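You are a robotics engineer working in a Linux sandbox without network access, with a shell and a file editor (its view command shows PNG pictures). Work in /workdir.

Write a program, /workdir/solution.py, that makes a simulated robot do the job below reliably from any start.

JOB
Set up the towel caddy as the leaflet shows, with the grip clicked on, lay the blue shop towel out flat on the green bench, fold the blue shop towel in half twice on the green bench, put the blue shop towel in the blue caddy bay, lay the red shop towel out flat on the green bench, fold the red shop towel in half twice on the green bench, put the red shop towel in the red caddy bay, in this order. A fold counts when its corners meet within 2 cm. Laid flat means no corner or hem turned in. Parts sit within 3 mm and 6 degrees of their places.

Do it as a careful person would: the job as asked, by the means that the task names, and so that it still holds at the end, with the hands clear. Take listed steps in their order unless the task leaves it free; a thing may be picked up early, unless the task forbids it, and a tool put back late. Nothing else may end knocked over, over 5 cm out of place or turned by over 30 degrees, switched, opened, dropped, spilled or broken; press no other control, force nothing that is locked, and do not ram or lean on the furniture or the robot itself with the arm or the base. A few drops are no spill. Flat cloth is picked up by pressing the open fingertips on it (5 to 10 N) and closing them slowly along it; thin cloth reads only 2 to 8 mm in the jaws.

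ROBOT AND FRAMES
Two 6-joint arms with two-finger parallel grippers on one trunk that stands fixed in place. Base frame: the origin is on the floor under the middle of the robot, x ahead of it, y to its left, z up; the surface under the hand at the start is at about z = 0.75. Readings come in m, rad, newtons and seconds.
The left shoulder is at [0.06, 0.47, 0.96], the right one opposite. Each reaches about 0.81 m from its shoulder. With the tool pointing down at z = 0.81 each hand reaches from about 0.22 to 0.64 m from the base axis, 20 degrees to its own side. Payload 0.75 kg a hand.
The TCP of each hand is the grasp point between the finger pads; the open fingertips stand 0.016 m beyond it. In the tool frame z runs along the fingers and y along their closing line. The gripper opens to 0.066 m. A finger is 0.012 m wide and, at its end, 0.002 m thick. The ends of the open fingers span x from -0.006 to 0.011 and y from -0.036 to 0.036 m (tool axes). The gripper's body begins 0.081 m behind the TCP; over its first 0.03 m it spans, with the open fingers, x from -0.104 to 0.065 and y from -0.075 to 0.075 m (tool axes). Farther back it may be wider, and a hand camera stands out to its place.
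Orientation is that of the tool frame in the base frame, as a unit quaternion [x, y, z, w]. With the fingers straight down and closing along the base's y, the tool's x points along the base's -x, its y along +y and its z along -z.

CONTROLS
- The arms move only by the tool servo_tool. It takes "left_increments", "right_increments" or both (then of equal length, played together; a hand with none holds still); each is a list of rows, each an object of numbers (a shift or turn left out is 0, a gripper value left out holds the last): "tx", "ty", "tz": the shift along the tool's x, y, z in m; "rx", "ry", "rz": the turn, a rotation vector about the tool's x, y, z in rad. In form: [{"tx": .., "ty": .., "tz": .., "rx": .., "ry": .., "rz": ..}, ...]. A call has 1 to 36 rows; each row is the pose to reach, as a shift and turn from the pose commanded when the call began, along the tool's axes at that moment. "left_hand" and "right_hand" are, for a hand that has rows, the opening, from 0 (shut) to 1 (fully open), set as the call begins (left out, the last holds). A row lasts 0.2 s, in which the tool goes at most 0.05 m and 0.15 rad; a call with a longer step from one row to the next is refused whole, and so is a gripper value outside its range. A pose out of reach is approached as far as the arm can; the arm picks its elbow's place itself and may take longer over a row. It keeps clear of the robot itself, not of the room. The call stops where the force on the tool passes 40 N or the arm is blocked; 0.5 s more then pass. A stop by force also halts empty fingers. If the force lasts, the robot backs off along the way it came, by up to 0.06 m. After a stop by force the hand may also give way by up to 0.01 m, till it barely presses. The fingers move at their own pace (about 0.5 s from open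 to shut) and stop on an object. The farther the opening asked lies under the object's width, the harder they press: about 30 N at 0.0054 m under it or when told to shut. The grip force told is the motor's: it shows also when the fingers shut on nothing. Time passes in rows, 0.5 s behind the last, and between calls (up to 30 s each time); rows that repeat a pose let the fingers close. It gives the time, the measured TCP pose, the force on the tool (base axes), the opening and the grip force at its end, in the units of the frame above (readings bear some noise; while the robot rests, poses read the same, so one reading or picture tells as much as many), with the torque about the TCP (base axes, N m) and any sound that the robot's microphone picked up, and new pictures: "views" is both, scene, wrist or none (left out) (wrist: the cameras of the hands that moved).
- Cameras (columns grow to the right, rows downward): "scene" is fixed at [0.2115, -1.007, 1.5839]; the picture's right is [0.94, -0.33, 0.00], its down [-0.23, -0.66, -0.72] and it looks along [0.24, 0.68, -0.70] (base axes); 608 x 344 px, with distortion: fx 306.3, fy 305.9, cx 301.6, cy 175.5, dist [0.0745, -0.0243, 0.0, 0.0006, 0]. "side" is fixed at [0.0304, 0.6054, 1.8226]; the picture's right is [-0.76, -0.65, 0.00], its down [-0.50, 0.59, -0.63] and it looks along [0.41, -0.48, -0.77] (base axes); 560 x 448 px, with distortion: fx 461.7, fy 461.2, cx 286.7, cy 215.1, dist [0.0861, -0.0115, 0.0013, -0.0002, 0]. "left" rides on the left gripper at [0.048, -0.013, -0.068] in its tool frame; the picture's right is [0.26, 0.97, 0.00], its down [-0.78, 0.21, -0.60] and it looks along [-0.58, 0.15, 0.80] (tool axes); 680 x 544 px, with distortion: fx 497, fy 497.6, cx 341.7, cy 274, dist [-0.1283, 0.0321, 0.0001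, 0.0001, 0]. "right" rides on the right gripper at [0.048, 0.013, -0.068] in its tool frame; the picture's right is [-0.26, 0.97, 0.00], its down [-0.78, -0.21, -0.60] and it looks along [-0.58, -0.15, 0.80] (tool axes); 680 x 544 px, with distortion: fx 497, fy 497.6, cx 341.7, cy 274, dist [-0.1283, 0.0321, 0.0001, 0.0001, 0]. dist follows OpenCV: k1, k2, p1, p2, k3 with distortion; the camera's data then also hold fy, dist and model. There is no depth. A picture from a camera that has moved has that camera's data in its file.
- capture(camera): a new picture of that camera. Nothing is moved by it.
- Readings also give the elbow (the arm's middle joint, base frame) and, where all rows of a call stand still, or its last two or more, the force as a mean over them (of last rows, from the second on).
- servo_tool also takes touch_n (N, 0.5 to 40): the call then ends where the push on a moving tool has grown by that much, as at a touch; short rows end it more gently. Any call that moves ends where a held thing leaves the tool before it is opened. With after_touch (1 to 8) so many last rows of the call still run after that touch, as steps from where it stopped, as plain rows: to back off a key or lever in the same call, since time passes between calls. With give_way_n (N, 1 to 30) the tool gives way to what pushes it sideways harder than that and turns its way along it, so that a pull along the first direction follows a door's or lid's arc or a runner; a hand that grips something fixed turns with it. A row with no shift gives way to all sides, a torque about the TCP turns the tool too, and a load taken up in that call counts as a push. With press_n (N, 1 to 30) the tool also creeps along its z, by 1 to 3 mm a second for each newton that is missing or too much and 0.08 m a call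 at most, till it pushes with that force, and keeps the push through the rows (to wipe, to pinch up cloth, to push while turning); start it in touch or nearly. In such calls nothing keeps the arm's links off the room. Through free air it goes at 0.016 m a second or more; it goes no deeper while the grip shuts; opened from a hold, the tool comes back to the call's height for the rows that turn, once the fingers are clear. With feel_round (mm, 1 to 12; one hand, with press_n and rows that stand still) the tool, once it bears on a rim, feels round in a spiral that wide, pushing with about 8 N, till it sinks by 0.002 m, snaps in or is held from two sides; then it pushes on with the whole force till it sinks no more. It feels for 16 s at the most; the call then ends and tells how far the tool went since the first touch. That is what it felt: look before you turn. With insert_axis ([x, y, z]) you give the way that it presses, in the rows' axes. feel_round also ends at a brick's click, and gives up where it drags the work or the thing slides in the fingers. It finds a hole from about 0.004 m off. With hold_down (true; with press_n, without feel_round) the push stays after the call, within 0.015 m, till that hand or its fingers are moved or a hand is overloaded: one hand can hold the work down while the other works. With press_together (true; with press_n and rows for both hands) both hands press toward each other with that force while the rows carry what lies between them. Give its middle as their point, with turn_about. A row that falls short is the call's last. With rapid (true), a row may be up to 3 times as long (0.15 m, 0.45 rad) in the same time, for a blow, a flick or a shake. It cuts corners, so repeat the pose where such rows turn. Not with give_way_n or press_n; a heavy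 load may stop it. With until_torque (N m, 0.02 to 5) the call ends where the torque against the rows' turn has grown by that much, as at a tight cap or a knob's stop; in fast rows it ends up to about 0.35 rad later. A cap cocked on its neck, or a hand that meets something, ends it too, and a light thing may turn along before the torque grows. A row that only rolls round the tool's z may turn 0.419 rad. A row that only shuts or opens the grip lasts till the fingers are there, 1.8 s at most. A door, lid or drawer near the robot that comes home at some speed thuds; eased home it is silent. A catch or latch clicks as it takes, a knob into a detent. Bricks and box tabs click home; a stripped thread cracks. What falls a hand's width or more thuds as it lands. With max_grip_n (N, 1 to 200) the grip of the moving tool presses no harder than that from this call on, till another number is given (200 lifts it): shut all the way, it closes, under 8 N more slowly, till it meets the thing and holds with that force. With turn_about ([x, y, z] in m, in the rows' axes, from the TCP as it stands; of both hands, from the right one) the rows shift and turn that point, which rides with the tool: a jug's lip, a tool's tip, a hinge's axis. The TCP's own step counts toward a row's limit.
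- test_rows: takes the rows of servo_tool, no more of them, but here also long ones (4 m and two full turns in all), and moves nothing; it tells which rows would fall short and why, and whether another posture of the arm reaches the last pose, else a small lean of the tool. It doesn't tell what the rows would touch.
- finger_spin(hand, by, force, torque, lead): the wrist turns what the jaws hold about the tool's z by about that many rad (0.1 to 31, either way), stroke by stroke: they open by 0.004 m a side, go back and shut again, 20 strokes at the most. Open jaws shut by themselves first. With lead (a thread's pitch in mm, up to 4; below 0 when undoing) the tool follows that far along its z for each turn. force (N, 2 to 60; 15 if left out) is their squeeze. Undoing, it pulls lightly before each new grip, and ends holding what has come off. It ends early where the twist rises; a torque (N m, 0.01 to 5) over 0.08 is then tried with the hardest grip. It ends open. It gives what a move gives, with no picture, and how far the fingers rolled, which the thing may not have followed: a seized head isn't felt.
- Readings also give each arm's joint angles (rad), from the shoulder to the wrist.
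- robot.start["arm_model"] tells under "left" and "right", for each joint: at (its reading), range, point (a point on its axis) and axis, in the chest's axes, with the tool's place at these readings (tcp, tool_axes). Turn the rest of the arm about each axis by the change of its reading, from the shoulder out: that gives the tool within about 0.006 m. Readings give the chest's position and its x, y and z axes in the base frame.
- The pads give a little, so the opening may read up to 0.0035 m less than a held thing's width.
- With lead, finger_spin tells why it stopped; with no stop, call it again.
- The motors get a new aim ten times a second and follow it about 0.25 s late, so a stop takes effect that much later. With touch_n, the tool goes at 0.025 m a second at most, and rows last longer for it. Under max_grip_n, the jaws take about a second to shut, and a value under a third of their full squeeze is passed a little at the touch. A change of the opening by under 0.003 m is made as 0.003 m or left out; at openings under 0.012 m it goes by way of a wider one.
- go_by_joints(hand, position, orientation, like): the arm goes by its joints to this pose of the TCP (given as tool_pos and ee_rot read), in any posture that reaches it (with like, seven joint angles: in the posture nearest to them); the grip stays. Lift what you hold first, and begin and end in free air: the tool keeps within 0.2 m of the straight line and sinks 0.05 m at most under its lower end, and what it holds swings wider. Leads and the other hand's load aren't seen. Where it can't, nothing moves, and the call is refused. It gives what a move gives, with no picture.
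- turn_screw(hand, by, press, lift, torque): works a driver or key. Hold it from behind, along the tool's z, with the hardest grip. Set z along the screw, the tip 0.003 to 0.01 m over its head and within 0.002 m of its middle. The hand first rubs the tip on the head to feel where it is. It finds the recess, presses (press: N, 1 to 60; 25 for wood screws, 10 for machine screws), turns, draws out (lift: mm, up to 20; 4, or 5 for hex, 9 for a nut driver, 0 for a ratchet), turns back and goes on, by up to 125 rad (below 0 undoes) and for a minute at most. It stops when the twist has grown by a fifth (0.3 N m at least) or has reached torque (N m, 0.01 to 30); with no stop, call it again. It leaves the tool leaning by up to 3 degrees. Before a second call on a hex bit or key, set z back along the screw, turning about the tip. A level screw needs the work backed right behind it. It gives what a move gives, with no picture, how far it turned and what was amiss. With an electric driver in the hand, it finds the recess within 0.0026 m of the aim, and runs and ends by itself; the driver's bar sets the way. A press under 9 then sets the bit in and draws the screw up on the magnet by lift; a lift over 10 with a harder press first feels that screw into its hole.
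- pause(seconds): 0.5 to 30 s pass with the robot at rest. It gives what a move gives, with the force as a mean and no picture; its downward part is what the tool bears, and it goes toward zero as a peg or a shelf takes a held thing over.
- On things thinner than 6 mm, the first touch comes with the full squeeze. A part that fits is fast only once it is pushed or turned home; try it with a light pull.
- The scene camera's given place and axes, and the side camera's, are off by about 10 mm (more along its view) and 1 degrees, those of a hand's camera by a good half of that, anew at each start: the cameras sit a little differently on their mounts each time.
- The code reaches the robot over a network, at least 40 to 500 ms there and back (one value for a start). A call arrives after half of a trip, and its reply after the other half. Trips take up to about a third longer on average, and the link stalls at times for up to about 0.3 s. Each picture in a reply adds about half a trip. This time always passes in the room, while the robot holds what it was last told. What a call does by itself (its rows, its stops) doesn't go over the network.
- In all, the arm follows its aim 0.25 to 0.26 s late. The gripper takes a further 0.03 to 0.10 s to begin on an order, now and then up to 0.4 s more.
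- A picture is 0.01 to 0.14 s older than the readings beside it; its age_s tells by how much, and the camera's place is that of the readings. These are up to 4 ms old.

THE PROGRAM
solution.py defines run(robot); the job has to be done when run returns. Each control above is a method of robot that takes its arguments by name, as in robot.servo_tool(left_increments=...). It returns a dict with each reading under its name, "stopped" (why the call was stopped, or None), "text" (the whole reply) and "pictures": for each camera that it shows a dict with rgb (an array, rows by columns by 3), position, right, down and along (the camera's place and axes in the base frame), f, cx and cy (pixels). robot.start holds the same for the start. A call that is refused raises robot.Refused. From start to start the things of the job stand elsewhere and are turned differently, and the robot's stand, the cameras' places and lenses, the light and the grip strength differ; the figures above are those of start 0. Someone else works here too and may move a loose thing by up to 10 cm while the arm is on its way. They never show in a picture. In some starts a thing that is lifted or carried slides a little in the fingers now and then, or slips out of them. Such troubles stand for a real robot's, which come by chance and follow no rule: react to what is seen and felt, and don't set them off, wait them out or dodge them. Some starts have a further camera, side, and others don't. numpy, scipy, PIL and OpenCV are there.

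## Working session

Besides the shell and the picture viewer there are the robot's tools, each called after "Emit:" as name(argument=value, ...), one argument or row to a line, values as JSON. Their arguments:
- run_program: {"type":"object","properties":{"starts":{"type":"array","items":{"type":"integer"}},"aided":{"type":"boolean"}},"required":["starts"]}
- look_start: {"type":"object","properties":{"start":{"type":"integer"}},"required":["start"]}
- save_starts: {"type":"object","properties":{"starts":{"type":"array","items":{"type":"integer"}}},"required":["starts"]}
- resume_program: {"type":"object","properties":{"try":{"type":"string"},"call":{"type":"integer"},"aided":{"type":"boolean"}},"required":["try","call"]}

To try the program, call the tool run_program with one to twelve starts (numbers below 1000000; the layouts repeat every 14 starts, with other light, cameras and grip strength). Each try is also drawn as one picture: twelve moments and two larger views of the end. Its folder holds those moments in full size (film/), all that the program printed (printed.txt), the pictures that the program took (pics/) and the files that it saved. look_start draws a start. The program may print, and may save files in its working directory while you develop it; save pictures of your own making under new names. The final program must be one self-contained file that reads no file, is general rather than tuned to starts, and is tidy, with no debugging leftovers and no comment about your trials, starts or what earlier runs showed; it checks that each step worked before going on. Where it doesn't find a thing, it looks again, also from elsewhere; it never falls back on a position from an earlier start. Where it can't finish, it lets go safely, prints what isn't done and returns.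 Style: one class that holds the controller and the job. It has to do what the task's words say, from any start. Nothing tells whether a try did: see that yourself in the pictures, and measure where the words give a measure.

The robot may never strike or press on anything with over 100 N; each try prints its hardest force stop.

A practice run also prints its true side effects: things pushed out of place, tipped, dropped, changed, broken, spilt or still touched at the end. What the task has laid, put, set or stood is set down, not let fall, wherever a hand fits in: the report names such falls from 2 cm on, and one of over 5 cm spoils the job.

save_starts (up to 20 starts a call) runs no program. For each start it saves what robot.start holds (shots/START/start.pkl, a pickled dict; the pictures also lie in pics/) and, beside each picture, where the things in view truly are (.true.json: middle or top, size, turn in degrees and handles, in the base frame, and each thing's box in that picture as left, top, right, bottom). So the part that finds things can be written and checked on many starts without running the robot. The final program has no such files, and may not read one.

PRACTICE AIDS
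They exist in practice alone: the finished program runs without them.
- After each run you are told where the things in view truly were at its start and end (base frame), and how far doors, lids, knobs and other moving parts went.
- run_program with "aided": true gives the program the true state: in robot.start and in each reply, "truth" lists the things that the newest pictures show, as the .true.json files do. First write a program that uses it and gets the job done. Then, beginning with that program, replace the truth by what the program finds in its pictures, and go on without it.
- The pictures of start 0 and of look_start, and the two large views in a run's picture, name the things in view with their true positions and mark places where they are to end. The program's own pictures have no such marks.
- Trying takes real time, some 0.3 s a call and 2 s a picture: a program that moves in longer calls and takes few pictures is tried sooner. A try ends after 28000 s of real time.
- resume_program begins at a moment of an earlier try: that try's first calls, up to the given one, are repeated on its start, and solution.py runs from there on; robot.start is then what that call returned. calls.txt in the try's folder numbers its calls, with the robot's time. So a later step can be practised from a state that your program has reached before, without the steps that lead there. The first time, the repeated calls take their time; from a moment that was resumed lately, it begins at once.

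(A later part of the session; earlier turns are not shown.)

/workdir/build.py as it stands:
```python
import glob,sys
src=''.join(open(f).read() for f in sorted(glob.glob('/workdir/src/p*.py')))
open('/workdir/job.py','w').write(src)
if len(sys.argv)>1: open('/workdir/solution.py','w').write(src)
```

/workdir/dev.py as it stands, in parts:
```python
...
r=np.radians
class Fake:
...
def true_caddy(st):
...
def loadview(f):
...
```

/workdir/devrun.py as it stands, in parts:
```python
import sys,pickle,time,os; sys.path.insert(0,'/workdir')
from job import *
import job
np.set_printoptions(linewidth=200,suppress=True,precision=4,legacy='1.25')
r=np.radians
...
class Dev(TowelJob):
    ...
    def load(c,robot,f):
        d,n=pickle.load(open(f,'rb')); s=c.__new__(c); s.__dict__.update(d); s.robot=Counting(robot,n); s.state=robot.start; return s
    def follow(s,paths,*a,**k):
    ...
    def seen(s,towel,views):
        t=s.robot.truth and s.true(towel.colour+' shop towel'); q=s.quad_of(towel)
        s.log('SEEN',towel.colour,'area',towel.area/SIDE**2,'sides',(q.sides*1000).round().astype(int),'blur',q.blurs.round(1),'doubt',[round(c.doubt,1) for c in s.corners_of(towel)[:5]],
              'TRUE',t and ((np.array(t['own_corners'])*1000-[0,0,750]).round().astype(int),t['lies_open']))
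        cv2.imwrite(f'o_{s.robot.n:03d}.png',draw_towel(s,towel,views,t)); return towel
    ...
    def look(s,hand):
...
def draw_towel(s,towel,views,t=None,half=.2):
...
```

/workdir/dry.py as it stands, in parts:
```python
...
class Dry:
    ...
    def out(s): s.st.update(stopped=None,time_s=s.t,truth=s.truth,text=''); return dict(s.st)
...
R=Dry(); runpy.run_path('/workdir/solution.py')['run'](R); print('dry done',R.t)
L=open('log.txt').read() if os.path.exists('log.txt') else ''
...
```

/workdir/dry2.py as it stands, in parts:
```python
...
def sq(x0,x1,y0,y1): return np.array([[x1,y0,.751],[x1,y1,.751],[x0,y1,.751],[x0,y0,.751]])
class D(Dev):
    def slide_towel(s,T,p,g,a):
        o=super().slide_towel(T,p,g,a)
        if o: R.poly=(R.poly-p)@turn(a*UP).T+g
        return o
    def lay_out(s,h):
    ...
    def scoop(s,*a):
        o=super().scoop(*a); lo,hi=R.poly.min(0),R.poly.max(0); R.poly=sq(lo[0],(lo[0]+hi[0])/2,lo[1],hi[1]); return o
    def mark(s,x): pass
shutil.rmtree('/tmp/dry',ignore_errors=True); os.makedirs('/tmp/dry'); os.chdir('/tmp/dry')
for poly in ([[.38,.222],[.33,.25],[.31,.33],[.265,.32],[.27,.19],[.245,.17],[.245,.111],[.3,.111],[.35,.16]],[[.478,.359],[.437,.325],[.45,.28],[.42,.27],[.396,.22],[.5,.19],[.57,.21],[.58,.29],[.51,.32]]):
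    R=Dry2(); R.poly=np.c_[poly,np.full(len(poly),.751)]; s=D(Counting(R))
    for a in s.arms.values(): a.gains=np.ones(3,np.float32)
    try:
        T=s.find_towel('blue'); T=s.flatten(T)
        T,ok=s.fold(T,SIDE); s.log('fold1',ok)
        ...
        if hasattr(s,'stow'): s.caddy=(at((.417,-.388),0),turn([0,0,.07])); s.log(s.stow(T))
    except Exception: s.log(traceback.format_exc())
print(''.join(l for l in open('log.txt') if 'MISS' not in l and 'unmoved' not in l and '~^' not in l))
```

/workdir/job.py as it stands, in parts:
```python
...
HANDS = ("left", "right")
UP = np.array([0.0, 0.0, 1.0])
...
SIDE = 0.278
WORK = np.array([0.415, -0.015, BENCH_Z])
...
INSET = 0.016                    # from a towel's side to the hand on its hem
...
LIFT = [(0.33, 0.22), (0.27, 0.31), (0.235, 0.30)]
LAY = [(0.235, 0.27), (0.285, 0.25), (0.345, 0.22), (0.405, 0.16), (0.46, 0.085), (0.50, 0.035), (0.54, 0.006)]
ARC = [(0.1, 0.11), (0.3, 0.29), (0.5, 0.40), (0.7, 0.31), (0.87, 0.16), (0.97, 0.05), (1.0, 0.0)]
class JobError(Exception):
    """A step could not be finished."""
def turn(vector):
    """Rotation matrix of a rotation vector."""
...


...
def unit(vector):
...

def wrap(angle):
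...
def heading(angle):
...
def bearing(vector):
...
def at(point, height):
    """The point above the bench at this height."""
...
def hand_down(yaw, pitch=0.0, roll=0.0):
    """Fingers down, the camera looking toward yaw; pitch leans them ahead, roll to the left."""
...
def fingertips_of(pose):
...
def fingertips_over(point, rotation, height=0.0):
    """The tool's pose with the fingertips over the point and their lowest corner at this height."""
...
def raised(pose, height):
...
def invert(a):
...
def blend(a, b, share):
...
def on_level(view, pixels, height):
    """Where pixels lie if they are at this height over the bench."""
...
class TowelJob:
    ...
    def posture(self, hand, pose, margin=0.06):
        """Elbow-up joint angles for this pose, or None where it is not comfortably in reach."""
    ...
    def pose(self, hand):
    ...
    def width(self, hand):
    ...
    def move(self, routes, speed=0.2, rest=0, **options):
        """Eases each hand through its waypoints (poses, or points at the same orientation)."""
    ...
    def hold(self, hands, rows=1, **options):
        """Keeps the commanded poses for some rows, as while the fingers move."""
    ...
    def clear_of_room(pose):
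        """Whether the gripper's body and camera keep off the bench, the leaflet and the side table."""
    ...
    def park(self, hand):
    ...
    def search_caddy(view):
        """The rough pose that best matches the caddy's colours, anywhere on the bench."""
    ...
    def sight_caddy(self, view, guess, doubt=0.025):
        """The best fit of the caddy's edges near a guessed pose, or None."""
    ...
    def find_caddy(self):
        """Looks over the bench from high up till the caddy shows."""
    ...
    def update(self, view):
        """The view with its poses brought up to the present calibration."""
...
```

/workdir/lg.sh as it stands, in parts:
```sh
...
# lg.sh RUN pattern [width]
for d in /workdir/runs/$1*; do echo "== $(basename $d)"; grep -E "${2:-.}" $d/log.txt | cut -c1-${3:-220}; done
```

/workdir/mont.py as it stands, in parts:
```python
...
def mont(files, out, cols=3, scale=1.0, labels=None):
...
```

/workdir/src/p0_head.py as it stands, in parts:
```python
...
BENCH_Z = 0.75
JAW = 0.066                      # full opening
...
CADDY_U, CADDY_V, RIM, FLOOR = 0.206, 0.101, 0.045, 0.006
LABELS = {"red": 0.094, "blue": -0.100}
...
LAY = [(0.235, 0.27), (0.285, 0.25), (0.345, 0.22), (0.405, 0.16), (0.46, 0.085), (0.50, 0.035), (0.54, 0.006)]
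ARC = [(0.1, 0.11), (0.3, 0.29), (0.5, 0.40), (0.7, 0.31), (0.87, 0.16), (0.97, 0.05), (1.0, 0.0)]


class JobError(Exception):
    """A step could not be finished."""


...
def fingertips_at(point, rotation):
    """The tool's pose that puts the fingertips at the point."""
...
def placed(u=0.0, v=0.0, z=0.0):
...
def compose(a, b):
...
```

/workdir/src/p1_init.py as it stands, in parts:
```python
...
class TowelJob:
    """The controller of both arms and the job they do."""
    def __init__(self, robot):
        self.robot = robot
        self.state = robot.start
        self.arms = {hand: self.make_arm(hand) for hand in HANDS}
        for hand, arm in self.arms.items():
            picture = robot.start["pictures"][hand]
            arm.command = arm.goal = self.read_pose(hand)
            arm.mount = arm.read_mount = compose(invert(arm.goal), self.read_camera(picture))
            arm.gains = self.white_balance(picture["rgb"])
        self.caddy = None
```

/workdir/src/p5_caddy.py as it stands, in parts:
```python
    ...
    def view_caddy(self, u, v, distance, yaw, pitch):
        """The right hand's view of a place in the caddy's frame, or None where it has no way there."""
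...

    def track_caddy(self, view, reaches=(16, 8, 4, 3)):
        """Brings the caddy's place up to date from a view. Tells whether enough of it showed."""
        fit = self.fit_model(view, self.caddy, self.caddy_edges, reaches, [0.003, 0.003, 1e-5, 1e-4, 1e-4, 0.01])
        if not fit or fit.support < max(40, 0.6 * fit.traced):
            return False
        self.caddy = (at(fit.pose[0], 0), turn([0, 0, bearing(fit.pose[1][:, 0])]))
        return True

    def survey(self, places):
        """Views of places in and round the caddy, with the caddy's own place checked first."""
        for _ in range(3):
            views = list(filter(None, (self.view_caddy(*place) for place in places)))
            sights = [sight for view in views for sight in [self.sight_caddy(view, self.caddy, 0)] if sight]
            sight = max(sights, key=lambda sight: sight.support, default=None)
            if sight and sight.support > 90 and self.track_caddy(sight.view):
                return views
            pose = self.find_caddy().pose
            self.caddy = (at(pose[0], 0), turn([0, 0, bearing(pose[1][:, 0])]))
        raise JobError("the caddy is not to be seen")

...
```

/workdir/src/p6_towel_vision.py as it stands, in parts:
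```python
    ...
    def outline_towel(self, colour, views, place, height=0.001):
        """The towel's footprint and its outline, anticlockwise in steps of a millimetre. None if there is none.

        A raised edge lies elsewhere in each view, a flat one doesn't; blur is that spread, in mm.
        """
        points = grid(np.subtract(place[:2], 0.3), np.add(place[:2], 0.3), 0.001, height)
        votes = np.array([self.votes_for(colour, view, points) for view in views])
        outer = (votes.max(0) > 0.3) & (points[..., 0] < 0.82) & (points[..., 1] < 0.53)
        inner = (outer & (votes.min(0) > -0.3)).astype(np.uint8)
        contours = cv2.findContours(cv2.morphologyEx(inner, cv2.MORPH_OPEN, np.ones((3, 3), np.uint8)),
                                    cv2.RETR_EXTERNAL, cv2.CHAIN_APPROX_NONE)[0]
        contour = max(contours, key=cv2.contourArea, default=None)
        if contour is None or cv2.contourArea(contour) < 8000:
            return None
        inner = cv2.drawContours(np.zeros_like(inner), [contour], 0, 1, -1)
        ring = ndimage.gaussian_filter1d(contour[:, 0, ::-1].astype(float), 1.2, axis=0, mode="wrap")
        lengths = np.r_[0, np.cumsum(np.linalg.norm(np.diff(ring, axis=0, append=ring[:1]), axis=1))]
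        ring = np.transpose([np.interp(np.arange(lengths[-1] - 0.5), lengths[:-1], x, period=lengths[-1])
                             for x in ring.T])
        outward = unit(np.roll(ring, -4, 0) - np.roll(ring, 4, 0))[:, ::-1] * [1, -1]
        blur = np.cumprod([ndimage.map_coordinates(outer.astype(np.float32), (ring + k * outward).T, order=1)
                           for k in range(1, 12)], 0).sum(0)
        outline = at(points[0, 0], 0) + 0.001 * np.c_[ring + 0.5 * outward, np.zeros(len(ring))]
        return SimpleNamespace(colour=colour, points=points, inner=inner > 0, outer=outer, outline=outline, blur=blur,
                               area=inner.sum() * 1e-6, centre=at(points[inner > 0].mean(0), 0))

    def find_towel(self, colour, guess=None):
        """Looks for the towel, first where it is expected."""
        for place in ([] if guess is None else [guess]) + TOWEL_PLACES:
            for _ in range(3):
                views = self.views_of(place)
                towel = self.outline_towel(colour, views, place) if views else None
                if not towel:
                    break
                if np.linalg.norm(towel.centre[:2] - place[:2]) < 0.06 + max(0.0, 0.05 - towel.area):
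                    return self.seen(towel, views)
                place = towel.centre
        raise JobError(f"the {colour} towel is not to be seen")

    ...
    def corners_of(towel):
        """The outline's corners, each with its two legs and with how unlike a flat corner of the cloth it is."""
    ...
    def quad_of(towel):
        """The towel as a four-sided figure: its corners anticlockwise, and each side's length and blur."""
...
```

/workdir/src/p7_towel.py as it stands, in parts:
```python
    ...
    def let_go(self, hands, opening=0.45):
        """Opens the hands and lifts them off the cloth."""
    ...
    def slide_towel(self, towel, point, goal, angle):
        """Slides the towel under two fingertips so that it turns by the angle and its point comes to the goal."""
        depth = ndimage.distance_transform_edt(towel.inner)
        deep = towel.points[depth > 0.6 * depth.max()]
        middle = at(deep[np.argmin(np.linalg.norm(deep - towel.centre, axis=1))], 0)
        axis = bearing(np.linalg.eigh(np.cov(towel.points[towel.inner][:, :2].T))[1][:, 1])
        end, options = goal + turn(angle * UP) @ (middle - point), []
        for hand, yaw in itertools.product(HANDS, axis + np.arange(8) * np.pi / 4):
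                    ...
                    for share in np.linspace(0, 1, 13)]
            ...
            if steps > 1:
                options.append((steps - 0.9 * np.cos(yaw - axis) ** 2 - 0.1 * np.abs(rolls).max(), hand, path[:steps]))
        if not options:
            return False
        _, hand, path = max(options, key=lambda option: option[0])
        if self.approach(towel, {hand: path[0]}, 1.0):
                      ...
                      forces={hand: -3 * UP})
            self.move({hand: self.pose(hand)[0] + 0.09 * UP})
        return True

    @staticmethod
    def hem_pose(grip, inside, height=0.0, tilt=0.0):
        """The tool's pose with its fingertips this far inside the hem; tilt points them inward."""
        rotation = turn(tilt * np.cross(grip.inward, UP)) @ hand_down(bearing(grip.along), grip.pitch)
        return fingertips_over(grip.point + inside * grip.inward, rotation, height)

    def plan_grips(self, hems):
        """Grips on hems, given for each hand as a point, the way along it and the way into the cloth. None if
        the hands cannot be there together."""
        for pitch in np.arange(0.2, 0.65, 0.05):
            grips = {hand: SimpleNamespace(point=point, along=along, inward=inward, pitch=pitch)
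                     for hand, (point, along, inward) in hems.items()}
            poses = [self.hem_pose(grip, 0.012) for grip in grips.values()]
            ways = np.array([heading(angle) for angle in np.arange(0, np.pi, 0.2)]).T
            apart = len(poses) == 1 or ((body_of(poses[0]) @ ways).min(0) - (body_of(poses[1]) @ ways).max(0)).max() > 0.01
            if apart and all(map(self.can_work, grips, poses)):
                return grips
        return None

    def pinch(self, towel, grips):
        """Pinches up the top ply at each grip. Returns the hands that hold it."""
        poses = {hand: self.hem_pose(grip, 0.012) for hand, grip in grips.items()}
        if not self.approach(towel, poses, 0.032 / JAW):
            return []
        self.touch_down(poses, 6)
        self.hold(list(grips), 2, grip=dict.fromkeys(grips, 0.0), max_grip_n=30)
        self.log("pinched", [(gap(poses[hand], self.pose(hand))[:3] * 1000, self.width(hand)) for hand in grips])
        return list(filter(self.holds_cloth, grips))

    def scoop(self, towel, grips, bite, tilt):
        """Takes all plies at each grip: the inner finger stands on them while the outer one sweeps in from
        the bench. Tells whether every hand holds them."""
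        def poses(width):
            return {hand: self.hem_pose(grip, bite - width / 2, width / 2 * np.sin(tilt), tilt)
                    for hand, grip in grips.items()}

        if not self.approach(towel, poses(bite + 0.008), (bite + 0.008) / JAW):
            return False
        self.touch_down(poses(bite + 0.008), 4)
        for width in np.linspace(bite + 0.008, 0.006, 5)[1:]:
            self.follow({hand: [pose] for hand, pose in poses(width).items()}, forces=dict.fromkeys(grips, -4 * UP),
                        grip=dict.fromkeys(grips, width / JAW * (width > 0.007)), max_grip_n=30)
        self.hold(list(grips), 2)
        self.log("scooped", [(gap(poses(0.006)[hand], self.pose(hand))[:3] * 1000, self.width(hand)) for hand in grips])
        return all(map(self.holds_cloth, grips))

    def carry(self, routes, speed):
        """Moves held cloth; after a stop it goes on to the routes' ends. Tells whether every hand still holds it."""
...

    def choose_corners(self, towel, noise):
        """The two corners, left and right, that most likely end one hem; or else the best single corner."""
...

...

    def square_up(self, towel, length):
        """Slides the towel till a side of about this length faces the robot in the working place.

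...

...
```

View /workdir/v/a.png

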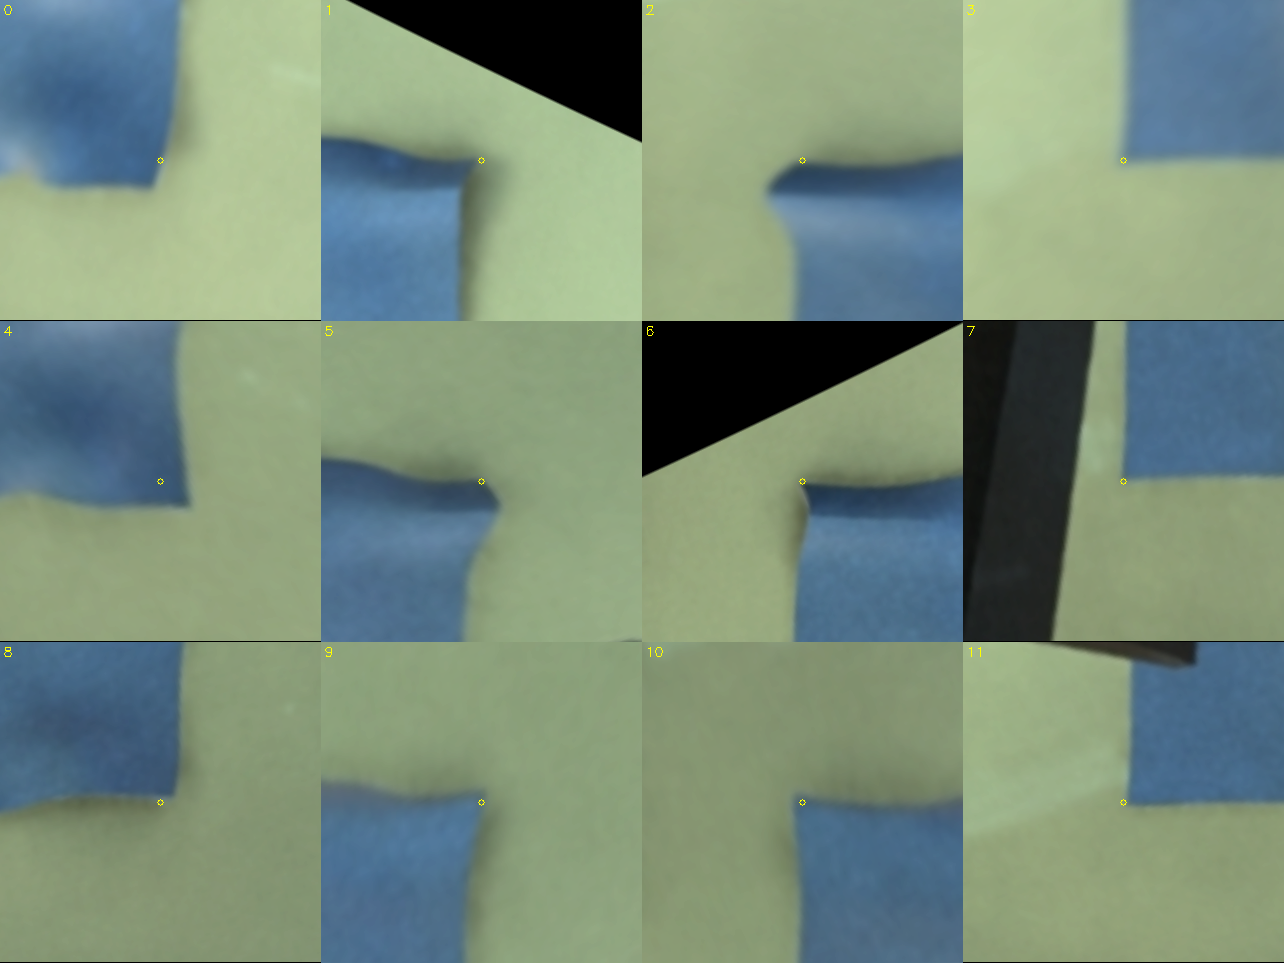

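```bash
cd /workdir && python3 - <<'E'
s=open('src/p6_towel_vision.py').read()
a=s.index('        outer = (votes.max(0) > 0.3)'); b=s.index('    def find_towel')
s=s[:a]+'''        outer = (votes.max(0) > 0.3) & (points[..., 0] < 0.82) & (points[..., 1] < 0.53)
        inner = outer & (votes.min(0) > -0.3)
        most = cv2.morphologyEx((outer & (votes.mean(0) > 0.05)).astype(np.uint8), cv2.MORPH_OPEN, np.ones((3, 3)))
        contour = max(cv2.findContours(most, cv2.RETR_EXTERNAL, cv2.CHAIN_APPROX_NONE)[0], key=cv2.contourArea,
                      default=None)
        if contour is None or cv2.contourArea(contour) < 8000:
            return None
        most = cv2.drawContours(np.zeros_like(most), [contour], 0, 1, -1) > 0
        ring = ndimage.gaussian_filter1d(contour[:, 0, ::-1].astype(float), 1.2, axis=0, mode="wrap")
        lengths = np.r_[0, np.cumsum(np.linalg.norm(np.diff(ring, axis=0, append=ring[:1]), axis=1))]
        ring = np.transpose([np.interp(np.arange(lengths[-1] - 0.5), lengths[:-1], x, period=lengths[-1])
                             for x in ring.T])
        outward = unit(np.roll(ring, -4, 0) - np.roll(ring, 4, 0))[:, ::-1] * [1, -1]
        blur = sum(ndimage.map_coordinates((outer & ~inner).astype(np.float32), (ring + k * outward).T, order=1)
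                   for k in range(-7, 8))
        outline = at(points[0, 0], 0) + 0.001 * np.c_[ring + 0.5 * outward, np.zeros(len(ring))]
        return SimpleNamespace(colour=colour, points=points, inner=inner & most, outer=outer, outline=outline,
                               blur=blur, area=most.sum() * 1e-6, centre=at(points[most].mean(0), 0))

'''+s[b:]
open('src/p6_towel_vision.py','w').write(s)

s=open('src/p7_towel.py').read()
a=s.index('    def choose_corners'); b=s.index('    def square_up')
s=s[:a]+'''    @staticmethod
    def hem_at(corner, side, toward=None):
        """Where to take the hem that runs ahead (side 1) or behind (-1) from a corner."""
        along = corner.ahead if side > 0 else corner.behind
        point = corner.point + INSET * along
        if toward is not None:
            along = heading(bearing(along) + np.clip(wrap(bearing(toward - point) - bearing(along)), -0.35, 0.35))
        return point, along, side * np.cross(UP, along)

    def choose_hem(self, towel, noise):
        """The two ends of what is most likely one whole hem, with the grips on them if they are in reach."""
        corners, options = self.corners_of(towel)[:6], []
        for first, second in itertools.permutations(corners, 2):
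            between = np.roll(towel.blur, -first.index)[:(second.index - first.index) % len(towel.blur)]
            span = np.linalg.norm(first.point - second.point)
            if 0.11 < span < SIDE + 0.012 and len(between) < 1100 * SIDE and max(first.doubt, second.doubt) < 2.7:
                ends = sorted([self.hem_at(first, 1, second.point), self.hem_at(second, -1, first.point)],
                              key=lambda end: -end[0][1])
                grips = self.plan_grips(dict(zip(HANDS, ends)))
                cost = first.doubt + second.doubt + between.mean() / 3 + 6 * (SIDE - span) + 0.7 * (not grips)
                options.append((cost + noise(), ends, grips))
        self.log("pairs", [(cost, ends[0][0][:2], ends[1][0][:2], bool(g)) for cost, ends, g in sorted(options, key=lambda pair: pair[0])[:3]])
        return min(options, key=lambda option: option[0])[1:] if options else (None, None)

    def present_hem(self, towel, ends):
        """Slides the towel so that these ends lie between the arms. A spread towel would crumple if turned far."""
        middle = (ends[0][0] + ends[1][0]) / 2
        angle = np.pi / 2 - bearing(ends[0][0] - ends[1][0])
        angle = angle if towel.area < 0.4 * SIDE ** 2 else np.clip(angle, -0.2, 0.2)
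        nearest, rightmost, _ = ((towel.outline - middle) @ turn(angle * UP).T).min(0)
        x = max(np.clip(middle[0], 0.37, 0.41), 0.24 - nearest)
        return self.slide_towel(towel, middle, at((x, max(WORK[1], -0.22 - rightmost)), 0), angle)

    def lay_out(self, hands):
        """Lifts the held corners till the towel hangs, and lays it down away from the robot."""
        def way(stops):
            return {hand: [fingertips_over((x, WORK[1] + side * (SIDE / 2 - INSET - 0.001)),
                                           hand_down(-side * np.pi / 2, 0.2), height * (1.5 - 0.25 * len(hands)))
                           for x, height in stops] for hand in hands for side in [1 if hand == "left" else -1]}

        lift = way(LIFT)
        self.carry({hand: [raised(self.arms[hand].goal, 0.06)] + lift[hand] for hand in hands}, 0.2)
        self.log("hanging", [self.width(hand) for hand in hands])
        self.hold(hands, 3)
        self.carry(way(LAY), 0.15)

    def is_flat(self, towel):
        quad = self.quad_of(towel)
        return (np.abs(quad.sides - SIDE).max() < 0.022 and towel.area > 0.93 * SIDE ** 2 and quad.blurs.max() < 3.5)

    def flatten(self, towel):
        """Takes the towel by two corners, or else by one, and lays it down again till it lies flat."""
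        random, passes, slides = np.random.default_rng(0), 0, 0
        while not self.is_flat(towel):
            if passes == 12:
                raise JobError(f"the {towel.colour} towel does not come flat")
            ends, grips = self.choose_hem(towel, lambda: 0.3 * max(0, passes - 3) * random.normal())
            if ends and not grips and slides < 2:
                towel, slides = self.present_hem(towel, ends), slides + 1
                continue
            singles = ({hand: self.hem_at(corner, side)} for corner in self.corners_of(towel) for hand in HANDS
                       for side in (-1, 1))
            grips, place = grips or next(filter(None, map(self.plan_grips, singles)), None), towel.centre
            if not grips:
                raise JobError(f"the {towel.colour} towel is out of reach")
            if len(self.pinch(towel, grips)) == len(grips):
                self.lay_out(list(grips))
                place = WORK
            self.let_go(list(grips))
            towel, passes, slides = self.find_towel(towel.colour, place), passes + 1, 0
            self.mark(f"{towel.colour}_pass{passes}")
        return towel

'''+s[b:]
s=s.replace('''        if not options:
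            return False
        _, hand, path''','''        if not options:
            return towel
        _, hand, path''')
s=s.replace('''            self.move({hand: self.pose(hand)[0] + 0.09 * UP})
        return True
''','''            self.move({hand: self.pose(hand)[0] + 0.09 * UP})
        return self.find_towel(towel.colour, fingertips_of(self.pose(hand)))
''')
s=s.replace('''so that it turns by the angle and its point comes to the goal."""''','''so that it turns by the angle and its point comes to the goal.

        Returns it as it then lies.
        """''')
a=s.index('    def square_up')
s=s[:a]+'''    def plan_fold(self, towel, width):
        """How the far side of this width is laid on the near one: its turn from facing the robot, and the grips
        where it begins and where it ends (None if out of reach)."""
        quad = self.quad_of(towel)
        sides = np.roll(quad.corners, -1, 0) - quad.corners
        angles = [wrap(np.pi / 2 - bearing(sides[k] - sides[k - 2])) for k in range(4)]
        far = min(range(4), key=lambda k: abs(angles[k]) + 9 * (abs(quad.sides[k] - width) > 0.06))
        far_right, far_left, near_left, near_right = np.roll(quad.corners, -far, 0)
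        plans = []
        for left, right in ((far_left, far_right), (near_left, near_right)):
            along = unit(left - right)
            middle, reach = (left + right) / 2, (np.linalg.norm(far_left - far_right) / 2 - INSET) * along
            plans.append(self.plan_grips({"left": (middle + reach, -along, np.cross(UP, along)),
                                          "right": (middle - reach, along, np.cross(UP, along))}))
        return angles[far], *plans

    def fold(self, towel, width):
        """Folds the towel, which is this wide, in half toward the robot. Returns it, and whether it came out right."""
        for _ in range(4):
            angle, grips, goals = self.plan_fold(towel, width)
            if grips and goals and abs(angle) < 0.3:
                break
            towel = self.slide_towel(towel, towel.centre, WORK, angle)
        else:
            return towel, False
        if self.scoop(towel, grips, 0.028, 0.07):
            routes = {}
            for hand, goal in goals.items():
                start, end = self.pose(hand), self.hem_pose(goal, -0.015, 0.011)
                length = np.linalg.norm(end[0] - start[0])
                routes[hand] = [raised(blend(start, end, share), height * length) for share, height in ARC]
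            self.carry(routes, 0.12)
        self.let_go(list(grips))
        towel = self.find_towel(towel.colour, (towel.centre + sum(goal.point for goal in goals.values()) / 2) / 2)
        sides = np.sort(self.quad_of(towel).sides)
        return towel, np.abs(sides - [SIDE / 2, SIDE / 2, width, width]).max() < 0.014
'''
s=s.replace("np.arange(0.2, 0.65, 0.05)","np.arange(0.2, 0.71, 0.05)")
open('src/p7_towel.py','w').write(s)
s=open('dry2.py').read()
s=s.replace('''        o=super().slide_towel(T,p,g,a)
        if o: R.poly=(R.poly-p)@turn(a*UP).T+g
        return o''','''        s.pending=(R.poly-p)@turn(a*UP).T+g; return super().slide_towel(T,p,g,a)
    def find_towel(s,*a):
        R.poly=s.__dict__.pop('pending',R.poly); return super().find_towel(*a)''')
open('dry2.py','w').write(s)
E
python3 build.py; python3 dry2.py | cut -c1-150 | grep -v SEEN
cat > t16.py <<'E'
from dev import *
from devrun import draw_towel
import re
class J(TowelJob):
    def log(s,*a): print('   ',*[np.round(np.array(x,dtype=object).tolist(),3) if 0 else x for x in map(__import__('devrun').tidy,a)])
s=J(Fake(0)); ims=[]
for run in sys.argv[1].split(','):
  for d in sorted(glob.glob(f'runs/{run}*')):
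    F=sorted(glob.glob(d+'/views/*.pkl')); N=[int(os.path.basename(f)[:-4]) for f in F]
    for l in open(d+'/log.txt'):
        m=re.match(r'\[(\d+) .*SEEN (\w+)',l)
        if not m or (len(sys.argv)>2 and m[1] not in sys.argv[2].split(',')): continue
        k=N.index(int(m[1])); L=[loadview(f) for f in F[k-2:k+1]]; V=[x[0] for x in L]
        v=V[-1]; cen=on_level(v,[v.lens[:2,2]],0)[0]; T=s.outline_towel(m[2],V,cen); q=s.quad_of(T)
        t=[t for t in (L[-1][3] or []) if t['name']==m[2]+' shop towel']
        print(m[1],round(T.area/SIDE**2,3),(q.sides*1000).round(),q.blurs.round(1),s.is_flat(T),t and t[0]['lies_open']); s.choose_hem(T,lambda:0)
        ims.append(draw_towel(s,T,V,t and t[0]))
mont(ims,'v/a.png',5,.9)
E
python3 t16.py 033
```

```text
[16 20s] pairs [[0.844, [0.266, 0.303], [0.245, 0.128], True], [1.1, [0.294, 0.325], [0.245, 0.128], False], [1.5, [0.373, 0.206], [0.261, 0.112], Fal
[24 30s] pinched [[[-4.6, 2.3, -5.3], 0.002], [[-4.2, -6.7, -15.9], 0.002]]
[25 34s] hanging [0.002, 0.002]
[50 68s] scooped [[[-3.5, 1.1, -7.8], 0.002], [[-3.6, -1.0, -7.6], 0.002]]
[62 86s] fold1 True
[69 95s] slide right 13 -89.9 0.012 0.0142
[90 122s] scooped [[[-3.8, 2.2, -9.6], 0.002], [[-3.9, -2.1, -9.3], 0.002]]
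[102 140s] fold2 True
[16 20s] pairs [[1.8, [0.466, 0.348], [0.403, 0.236], False], [2.2, [0.577, 0.273], [0.412, 0.217], False], [2.2, [0.489, 0.346], [0.571, 0.225], Fals
[22 27s] slide left 10 29.2 0.012 0.0135
[32 42s] pairs [[1.2, [0.409, 0.0487], [0.411, -0.0798], True], [1.6, [0.544, 0.0386], [0.427, -0.0919], True], [2.3, [0.43, 0.0576], [0.561, -0.00522
[40 52s] pinched [[[-2.0, 1.0, -9.3], 0.002], [[-1.8, -0.692, -8.7], 0.002]]
[41 55s] hanging [0.002, 0.002]
[66 89s] scooped [[[-3.5, 1.1, -7.8], 0.002], [[-3.6, -1.0, -7.6], 0.002]]
[78 107s] fold1 True
[85 116s] slide right 13 -89.9 0.012 0.0142
[106 143s] scooped [[[-3.8, 2.2, -9.6], 0.002], [[-3.9, -2.1, -9.3], 0.002]]
[118 161s] fold2 True

48 0.231 [210.  68. 230.  48.] [6.  3.5 5.9 4.5] False 0.24
    pairs [[3.7, [0.371, 0.205], [0.262, 0.112], False]]
66 0.254 [ 43. 220.  64. 241.] [8.8 5.2 1.5 3.8] False 0.28
    pairs [[3.0, [0.447, 0.0567], [0.433, -0.087], True]]
84 0.262 [ 45. 221.  63. 238.] [8.6 4.5 1.8 4.4] False 0.28
    pairs [[3.0, [0.435, 0.0591], [0.434, -0.0857], True]]
106 0.934 [263. 259. 273. 265.] [1.6 1.4 0.6 0.8] True 0.97
    pairs [[3.2, [0.311, 0.134], [0.544, 0.122], False], [3.6, [0.559, 0.107], [0.557, -0.133], True]]
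124 0.707 [264. 220. 167. 264.] [1.3 1.5 0.6 1.5] False 0.73
    pairs [[2.4, [0.428, 0.134], [0.529, -0.0763], True], [3.5, [0.521, -0.0968], [0.408, -0.168], False], [3.7, [0.406, 0.138], [0.241, -0.0284], False]]
146 0.886 [249. 262. 260. 265.] [3.  1.  0.7 1.4] False 0.92
    pairs [[3.7, [0.309, 0.0903], [0.306, -0.141], True], [4.5, [0.546, -0.142], [0.32, -0.158], False]]
164 0.81 [269. 214. 242. 270.] [1.  1.2 1.4 1.2] False 0.84
    pairs [[3.7, [0.336, 0.169], [0.527, 0.0273], False], [3.8, [0.531, 0.0036], [0.406, -0.166], False], [4.6, [0.317, 0.156], [0.22, -0.0506], False]]
182 0.74 [261. 149. 248. 266.] [1.2 1.8 0.5 1.4] False 0.76
    pairs [[2.7, [0.533, 0.0375], [0.418, -0.151], False], [4.0, [0.282, -0.124], [0.397, -0.147], False]]
200 0.739 [267. 264. 146. 248.] [1.5 1.  1.3 0.5] False 0.76
    pairs [[2.4, [0.515, 0.0839], [0.485, -0.135], True], [3.3, [0.464, -0.139], [0.354, -0.168], False]]
```

```bash
cd /workdir && python3 - <<'E'
s=open('src/p7_towel.py').read()
a=s.index('    def is_flat'); b=s.index('    def plan_fold')
s=s[:a]+'''    def grip_in_caddy(self, towel):
        """A grip in the middle of a towel that lies in or on the caddy, away from the walls. None if it lies clear."""
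        u, v, _ = np.moveaxis(np.abs((towel.points - self.caddy[0]) @ self.caddy[1]), 2, 0)
        beyond = np.maximum(u - CADDY_U, v - CADDY_V)
        if (towel.inner & (beyond < -0.01)).sum() < 2500:
            return None
        free = (beyond < -0.035) & (u > 0.08) | (beyond > 0.03)
        k = np.unravel_index(np.argmax(ndimage.distance_transform_edt(towel.inner) * free), free.shape)
        along, inward, _ = self.caddy[1].T
        return self.plan_grips({"right": (at(towel.points[k], (FLOOR + 0.002) * (beyond[k] < 0)) - 0.012 * inward,
                                          along, inward)})

    def spread(self, towel, boldness):
        """Takes the towel by two corners, or else by one, and lays it out. Returns it as it then lies.

        boldness is how far chance may overrule the choice of corners.
        """
        grips = self.grip_in_caddy(towel)
        for slides_left in range(2, -1, -1) if not grips else ():
            ends, grips = self.choose_hem(towel, boldness)
            if grips or not ends or not slides_left:
                break
            towel = self.present_hem(towel, ends)
        singles = ({hand: self.hem_at(corner, side)} for corner in self.corners_of(towel) for hand in HANDS
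                   for side in (-1, 1))
        grips, place = grips or next(filter(None, map(self.plan_grips, singles)), None), towel.centre
        if not grips:
            raise JobError(f"the {towel.colour} towel is out of reach")
        if self.pinch(towel, grips):
            self.lay_out(list(grips))
            place = WORK
        self.let_go(list(grips))
        return self.find_towel(towel.colour, place)

'''+s[b:]
a=s.index('    def fold(self')
s=s[:a]+'''    def fold(self, towel, width):
        """Folds the towel, which is this wide, in half toward the robot, or first slides it to where that can
        be done. Returns it as it then lies."""
        angle, grips, goals = self.plan_fold(towel, width)
        if not grips or not goals or abs(angle) > 0.3:
            return self.slide_towel(towel, towel.centre, WORK, angle)
        if self.scoop(towel, grips, 0.028, 0.07):
            routes = {}
            for hand, goal in goals.items():
                start, end = self.pose(hand), self.hem_pose(goal, -0.015, 0.011)
                length = np.linalg.norm(end[0] - start[0])
                routes[hand] = [raised(blend(start, end, share), height * length) for share, height in ARC]
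            self.carry(routes, 0.12)
        self.let_go(list(grips))
        return self.find_towel(towel.colour, (towel.centre + sum(goal.point for goal in goals.values()) / 2) / 2)

    def stow(self, towel):
        """Takes the folded towel by its spine and draws it over the caddy's side into its bay."""
        corners = self.quad_of(towel).corners
        sides = np.roll(corners, -1, 0) - corners
        far = np.argmax(sides[:, 1])
        along = unit(sides[far] - sides[far - 2])
        grips = self.plan_grips({"right": (towel.centre + ((corners[far] + sides[far] / 2 - towel.centre)
                                                           @ np.cross(along, UP)) * np.cross(along, UP),
                                           along, np.cross(UP, along))})
        if not grips:
            self.slide_towel(towel, towel.centre, WORK - [SIDE / 4, 0, 0], np.pi / 2 - bearing(along))
            return
        self.survey(BAY_VIEWS[towel.colour][:1])

        def way(stops):
            return [compose(self.caddy, fingertips_at((LABELS[towel.colour], v, z), hand_down(0.0))) for v, z in stops]

        if self.scoop(towel, grips, 0.032, 0.1):
            lift = [self.hem_pose(grips["right"], inside, height) for inside, height in ((0.045, 0.04), (0.08, 0.10), (0.10, 0.16))]
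            if self.carry({"right": lift}, 0.1) and self.carry({"right": way(STOW[:1])}, 0.12):
                view = self.look("right")
                sight = None if self.track_caddy(view) else self.sight_caddy(view, self.search_caddy(view))
                if sight and sight.support > 120:
                    self.place_caddy(sight.pose)
                self.carry({"right": way(STOW)}, 0.08)
        self.let_go(["right"])

    def is_stowed(self, colour):
        """Whether the towel lies folded within its bay."""
        self.park("left")
        views = self.survey(BAY_VIEWS[colour])
        middle = compose(self.caddy, placed(LABELS[colour]))[0]
        towel = self.outline_towel(colour, views, middle, FLOOR + 0.006)
        if not towel:
            return False
        self.seen(towel, views)
        u, v, _ = np.abs((self.quad_of(towel).corners - middle) @ self.caddy[1]).max(0)
        return self.folds_of(towel) == 2 and u < 0.099 and v < CADDY_V

    def put_away(self, colour):
        """Lays the towel out, folds it twice and stows it. What comes next is read from how it lies."""
        towel, folds, passes = self.find_towel(colour), None, 0
        for _ in range(30):
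            seen = self.folds_of(towel)
            folds = seen if seen == 0 or (folds is not None and seen in (folds, folds + 1)) else None
            self.log("STATE", colour, folds)
            self.mark(f"{colour}_{self.robot.n}")
            if folds is None:
                towel, passes = self.spread(towel, 0.3 * max(0, passes - 3)), passes + 1
            elif folds < 2:
                towel = self.fold(towel, SIDE / (folds + 1))
            else:
                self.stow(towel)
                if self.is_stowed(colour):
                    return
                towel = self.find_towel(colour, towel.centre)
        raise JobError(f"the {colour} towel is not folded and stowed")

    # ------------------------------------------------------------------------- job

    def retire(self, hand):
        """Sets down whatever the hand still holds and takes it out of the way."""
        self.move({hand: self.pose(hand)[0] + 0.05 * UP})
        self.park(hand)

    def run(self):
        steps = [("find the caddy", self.calibrate), ("set up the caddy", self.set_up_caddy),
                 ("put away the blue towel", lambda: self.put_away("blue")),
                 ("put away the red towel", lambda: self.put_away("red"))]
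        while steps:
            try:
                steps[0][1]()
            except (JobError, self.robot.Refused) as trouble:
                print(f"Stopped: {trouble}. Not done: {', '.join(name for name, _ in steps)}.")
                break
            steps.pop(0)
        for hand in HANDS:
            self.park(hand)


def run(robot):
    TowelJob(robot).run()
'''
s=s.replace('''        return fingertips_over(grip.point + inside * grip.inward, rotation, height)''','''        return fingertips_over(grip.point + inside * grip.inward, rotation, grip.point[2] - BENCH_Z + height)''')
s=s.replace("np.arange(0.2, 0.71, 0.05)","np.arange(0.2 * (len(hems) - 1), 0.71, 0.05)")
s=s.replace('''Returns the hands that hold it."""''','''Tells whether every hand holds it."""''').replace('''0.032 / JAW):
            return []''','''0.032 / JAW):
            return False''').replace("return list(filter(self.holds_cloth, grips))","return all(map(self.holds_cloth, grips))")
s=s.replace("def choose_hem(self, towel, noise):","def choose_hem(self, towel, boldness):").replace("cost + noise()","cost + boldness * self.chance.normal()")
s=s.replace('''forces=dict.fromkeys(grips, -4 * UP),
                        grip=''','''
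                        forces={hand: 1.5 * grip.inward - 4 * UP for hand, grip in grips.items()},
                        grip=''').replace("poses(width).items()}, \n","poses(width).items()},\n")
open('src/p7_towel.py','w').write(s)

s=open('src/p6_towel_vision.py').read()
s+='''
    def folds_of(self, towel):
        """How often the towel is neatly folded in half, as far as its outline tells. None if it lies otherwise."""
        quad = self.quad_of(towel)
        if np.abs(quad.sides - SIDE).max() < 0.024 and towel.area > 0.91 * SIDE ** 2 and quad.blurs.max() < 3.5:
            return 0
        for folds, width in ((1, SIDE), (2, SIDE / 2)):
            if np.abs(np.sort(quad.sides) - [SIDE / 2, SIDE / 2, width, width]).max() < 0.015:
                return folds
        return None
'''
open('src/p6_towel_vision.py','w').write(s)
s=open('src/p1_init.py').read()
s=s.replace("        self.caddy = None\n","        self.caddy = self.held = None\n        self.chance = np.random.default_rng(0)\n")
open('src/p1_init.py','w').write(s)
s=open('src/p5_caddy.py').read()
s=s.replace('''        self.caddy = (at(fit.pose[0], 0), turn([0, 0, bearing(fit.pose[1][:, 0])]))
''','''        self.place_caddy(fit.pose)
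''').replace('''            pose = self.find_caddy().pose
            self.caddy = (at(pose[0], 0), turn([0, 0, bearing(pose[1][:, 0])]))
''','''            self.place_caddy(self.find_caddy().pose)
''').replace('''    def track_caddy(''','''    def place_caddy(self, pose):
        self.caddy = (at(pose[0], 0), turn([0, 0, bearing(pose[1][:, 0])]))

    def track_caddy(''')
open('src/p5_caddy.py','w').write(s)
s=open('src/p0_head.py').read()
s=s.replace('''(0.97, 0.05), (1.0, 0.0)]
''','''(0.97, 0.05), (1.0, 0.0)]

# The way of a folded towel's spine over the caddy's left side into a bay (v, z), and the looks at the bays.
STOW = [(0.17, 0.155), (0.12, 0.135), (0.06, 0.125), (0.015, 0.095), (-0.02, 0.055), (-0.042, 0.02)]
BAY_VIEWS = {colour: [(u, 0, 0.33, 0, -35), (u, 0, 0.33, 90, -35)] for colour, u in LABELS.items()}
''')
open('src/p0_head.py','w').write(s)
s=open('devrun.py').read()
s=s.replace("s.__dict__.update(d);","s.chance=np.random.default_rng(0); s.__dict__.update(d);").replace("from job import *\n","from job import *\ndel run\n",1)
open('devrun.py','w').write(s)
s=open('dry2.py').read()
a=s.index("        T=s.find_towel('blue'); T=s.flatten"); b=s.index("    except Exception")
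s=s[:a]+"        s.caddy=(at((.417,-.388),0),turn([0,0,.07])); s.put_away('blue')\n"+s[b:]
s=s.replace("    def mark(s,x): pass","    def mark(s,x): pass\n    def survey(s,P): return [s.view_caddy(*p) or print('NO VIEW',p) for p in P]\n    def stow(s,T):\n        super().stow(T); R.poly=(sq(-.17,-.03,-.07,.07)-[0,0,.75])@s.caddy[1].T+s.caddy[0]; [s.survey(v) for v in BAY_VIEWS.values()]")
s=s.replace("o=super().scoop(*a); lo","o=super().scoop(*a)\n        if len(a[1])==1: return o\n        lo").replace("return o\n        lo,hi=R.poly.min(0),R.poly.max(0); R.poly","return o\n        lo,hi=R.poly.min(0),R.poly.max(0); R.poly")
open('dry2.py','w').write(s)
s=open('t16.py').read().replace("s.is_flat(T)","s.folds_of(T)").replace("s.choose_hem(T,lambda:0)","s.choose_hem(T,0)")
open('t16.py','w').write(s)
E
python3 build.py; python3 dry2.py | cut -c1-150 | grep -v SEEN
cat > solution.py <<'E'
import sys; sys.path.insert(0,'/workdir')
from devrun import *
@guarded
def run(robot):
    s=Dev.load(robot,'/workdir/runs/026_start0/caddy.pkl')
    s.put_away('blue'); s.mark('blue_done'); s.put_away('red'); s.park('left'); s.park('right')
E
```

```text
NO VIEW (0.094, 0, 0.33, 0, -35)
NO VIEW (0.094, 0, 0.33, 0, -35)
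[16 20s] STATE blue None
[16 20s] pairs [[0.844, [0.266, 0.303], [0.245, 0.128], True], [1.1, [0.294, 0.325], [0.245, 0.128], False], [1.5, [0.373, 0.206], [0.261, 0.112], Fal
[24 30s] pinched [[[-4.6, 2.3, -5.3], 0.002], [[-4.2, -6.7, -15.9], 0.002]]
[25 34s] hanging [0.002, 0.002]
[38 54s] STATE blue 0
[50 68s] scooped [[[-5.9, 0.677, -9.2], 0.002], [[-5.8, -0.943, -9.1], 0.002]]
[62 86s] STATE blue 1
[69 95s] slide right 13 -89.9 0.012 0.0142
[78 108s] STATE blue 1
[90 122s] scooped [[[-6.6, 1.4, -11.1], 0.002], [[-6.5, -1.7, -10.9], 0.002]]
[102 140s] STATE blue 2
[115 156s] scooped [[[-5.7, -1.1, -8.1], 0.002]]
[16 20s] STATE blue None
[16 20s] pairs [[1.8, [0.466, 0.348], [0.403, 0.236], False], [2.2, [0.577, 0.273], [0.412, 0.217], False], [2.2, [0.489, 0.346], [0.571, 0.225], Fals
[22 27s] slide left 10 29.2 0.012 0.0135
[32 42s] pairs [[1.2, [0.409, 0.0487], [0.411, -0.0798], True], [1.6, [0.544, 0.0386], [0.427, -0.0919], True], [2.3, [0.43, 0.0576], [0.561, -0.00522
[40 52s] pinched [[[-2.0, 1.0, -9.3], 0.002], [[-1.8, -0.692, -8.7], 0.002]]
[41 55s] hanging [0.002, 0.002]
[54 75s] STATE blue 0
[66 89s] scooped [[[-5.9, 0.677, -9.2], 0.002], [[-5.8, -0.943, -9.1], 0.002]]
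[78 107s] STATE blue 1
[85 116s] slide right 13 -89.9 0.012 0.0142
[94 129s] STATE blue 1
[106 143s] scooped [[[-6.6, 1.4, -11.1], 0.002], [[-6.5, -1.7, -10.9], 0.002]]
[118 161s] STATE blue 2
[131 177s] scooped [[[-5.7, -1.1, -8.1], 0.002]]
```

```bash
cd /workdir && cat > t15.py <<'E'
from dev import *
s=TowelJob(Fake(0)); mount=s.arms['right'].mount
for col,u in LABELS.items():
  for d in (.30,.34):
    for yaw,pitch in ((0,-35),(45,-35),(90,-35),(135,-35),(170,-35),(-45,-35),(-90,-35),(-135,-35)):
        ok=[]
        for st in range(14):
            s.caddy=true_caddy(st); R=hand_down(r(yaw),r(pitch))@mount[1]
            P=compose(s.caddy,compose(((u,0,.03)-d*R[:,2],R),invert(mount))); q=s.posture('right',P,.1); ok.append(q is not None and s.clear_of_room(P))
        print(col,d,yaw,sum(ok),q is not None and np.degrees(q).round(),P[0]*1000)
E
python3 t15.py
```

```text
red 0.3 0 0 False [ 499.5 -357.7  993.3]
red 0.3 45 3 False [ 476.  -366.5  993.3]
red 0.3 90 14 [ 25.  22.  79. -29.  98. -57.] [ 465.6 -389.3  993.3]
red 0.3 135 14 [ 23.   6. 103. -37.  66. -91.] [ 474.3 -412.8  993.3]
red 0.3 170 14 [  14.   -2.  112.  -26.   42. -133.] [ 491.5 -422.5  993.3]
red 0.3 -45 10 [  1.  38.  52.  29. 110.  58.] [ 522.3 -368.1  993.3]
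red 0.3 -90 14 [-4. 21. 80. 36. 79. 85.] [ 531.  -391.6  993.3]
red 0.3 -135 14 [ -2.   5. 104.  30.  47. 124.] [ 520.6 -414.4  993.3]
red 0.34 0 0 False [ 499.8 -351.6 1032.8]
red 0.34 45 0 False [ 471.9 -361.9 1032.8]
red 0.34 90 14 [ 25.  20.  75. -30. 104. -60.] [ 459.5 -388.9 1032.8]
red 0.34 135 14 [ 23.   3.  99. -36.  72. -96.] [ 469.8 -416.8 1032.8]
red 0.34 170 14 [  13.   -4.  107.  -23.   48. -139.] [ 490.1 -428.4 1032.8]
red 0.34 -45 0 False [ 526.8 -364.1 1032.8]
red 0.34 -90 14 [-4. 22. 72. 35. 85. 90.] [ 537.1 -392.  1032.8]
red 0.34 -135 14 [ -3.   4.  97.  28.  54. 127.] [ 524.7 -419.  1032.8]
blue 0.3 0 14 [ 19.   7. 101.  15. 104.  25.] [ 306.9 -334.1  993.3]
blue 0.3 45 14 [ 32.   5. 103.  -3. 106.  -6.] [ 283.4 -342.8  993.3]
blue 0.3 90 14 [ 44.  -5. 116. -21.  97. -37.] [ 273.  -365.6  993.3]
blue 0.3 135 14 [ 49. -21. 131. -35.  79. -70.] [ 281.8 -389.1  993.3]
blue 0.3 170 14 [  39.  -35.  141.  -34.   58. -109.] [ 298.9 -398.9  993.3]
blue 0.3 -45 14 [  6.   0. 110.  29.  90.  53.] [ 329.7 -344.5  993.3]
blue 0.3 -90 14 [ -3. -14. 125.  37.  70.  81.] [ 338.5 -368.   993.3]
blue 0.3 -135 14 [  3. -32. 139.  27.  46. 130.] [ 328.1 -390.8  993.3]
blue 0.34 0 14 [ 20.   6.  95.  16. 111.  28.] [ 307.3 -328.  1032.8]
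blue 0.34 45 14 [ 33.   3.  98.  -3. 113.  -5.] [ 279.4 -338.3 1032.8]
blue 0.34 90 14 [ 45.  -8. 111. -22. 105. -39.] [ 266.9 -365.3 1032.8]
blue 0.34 135 14 [ 49. -25. 126. -34.  86. -75.] [ 277.2 -393.2 1032.8]
blue 0.34 170 14 [  38.  -38.  135.  -31.   64. -116.] [ 297.5 -404.8 1032.8]
blue 0.34 -45 14 [  7.  -1. 103.  30.  97.  57.] [ 334.3 -340.4 1032.8]
blue 0.34 -90 14 [ -3. -15. 118.  36.  77.  86.] [ 344.6 -368.3 1032.8]
blue 0.34 -135 14 [  1. -33. 132.  25.  54. 133.] [ 332.1 -395.3 1032.8]
```

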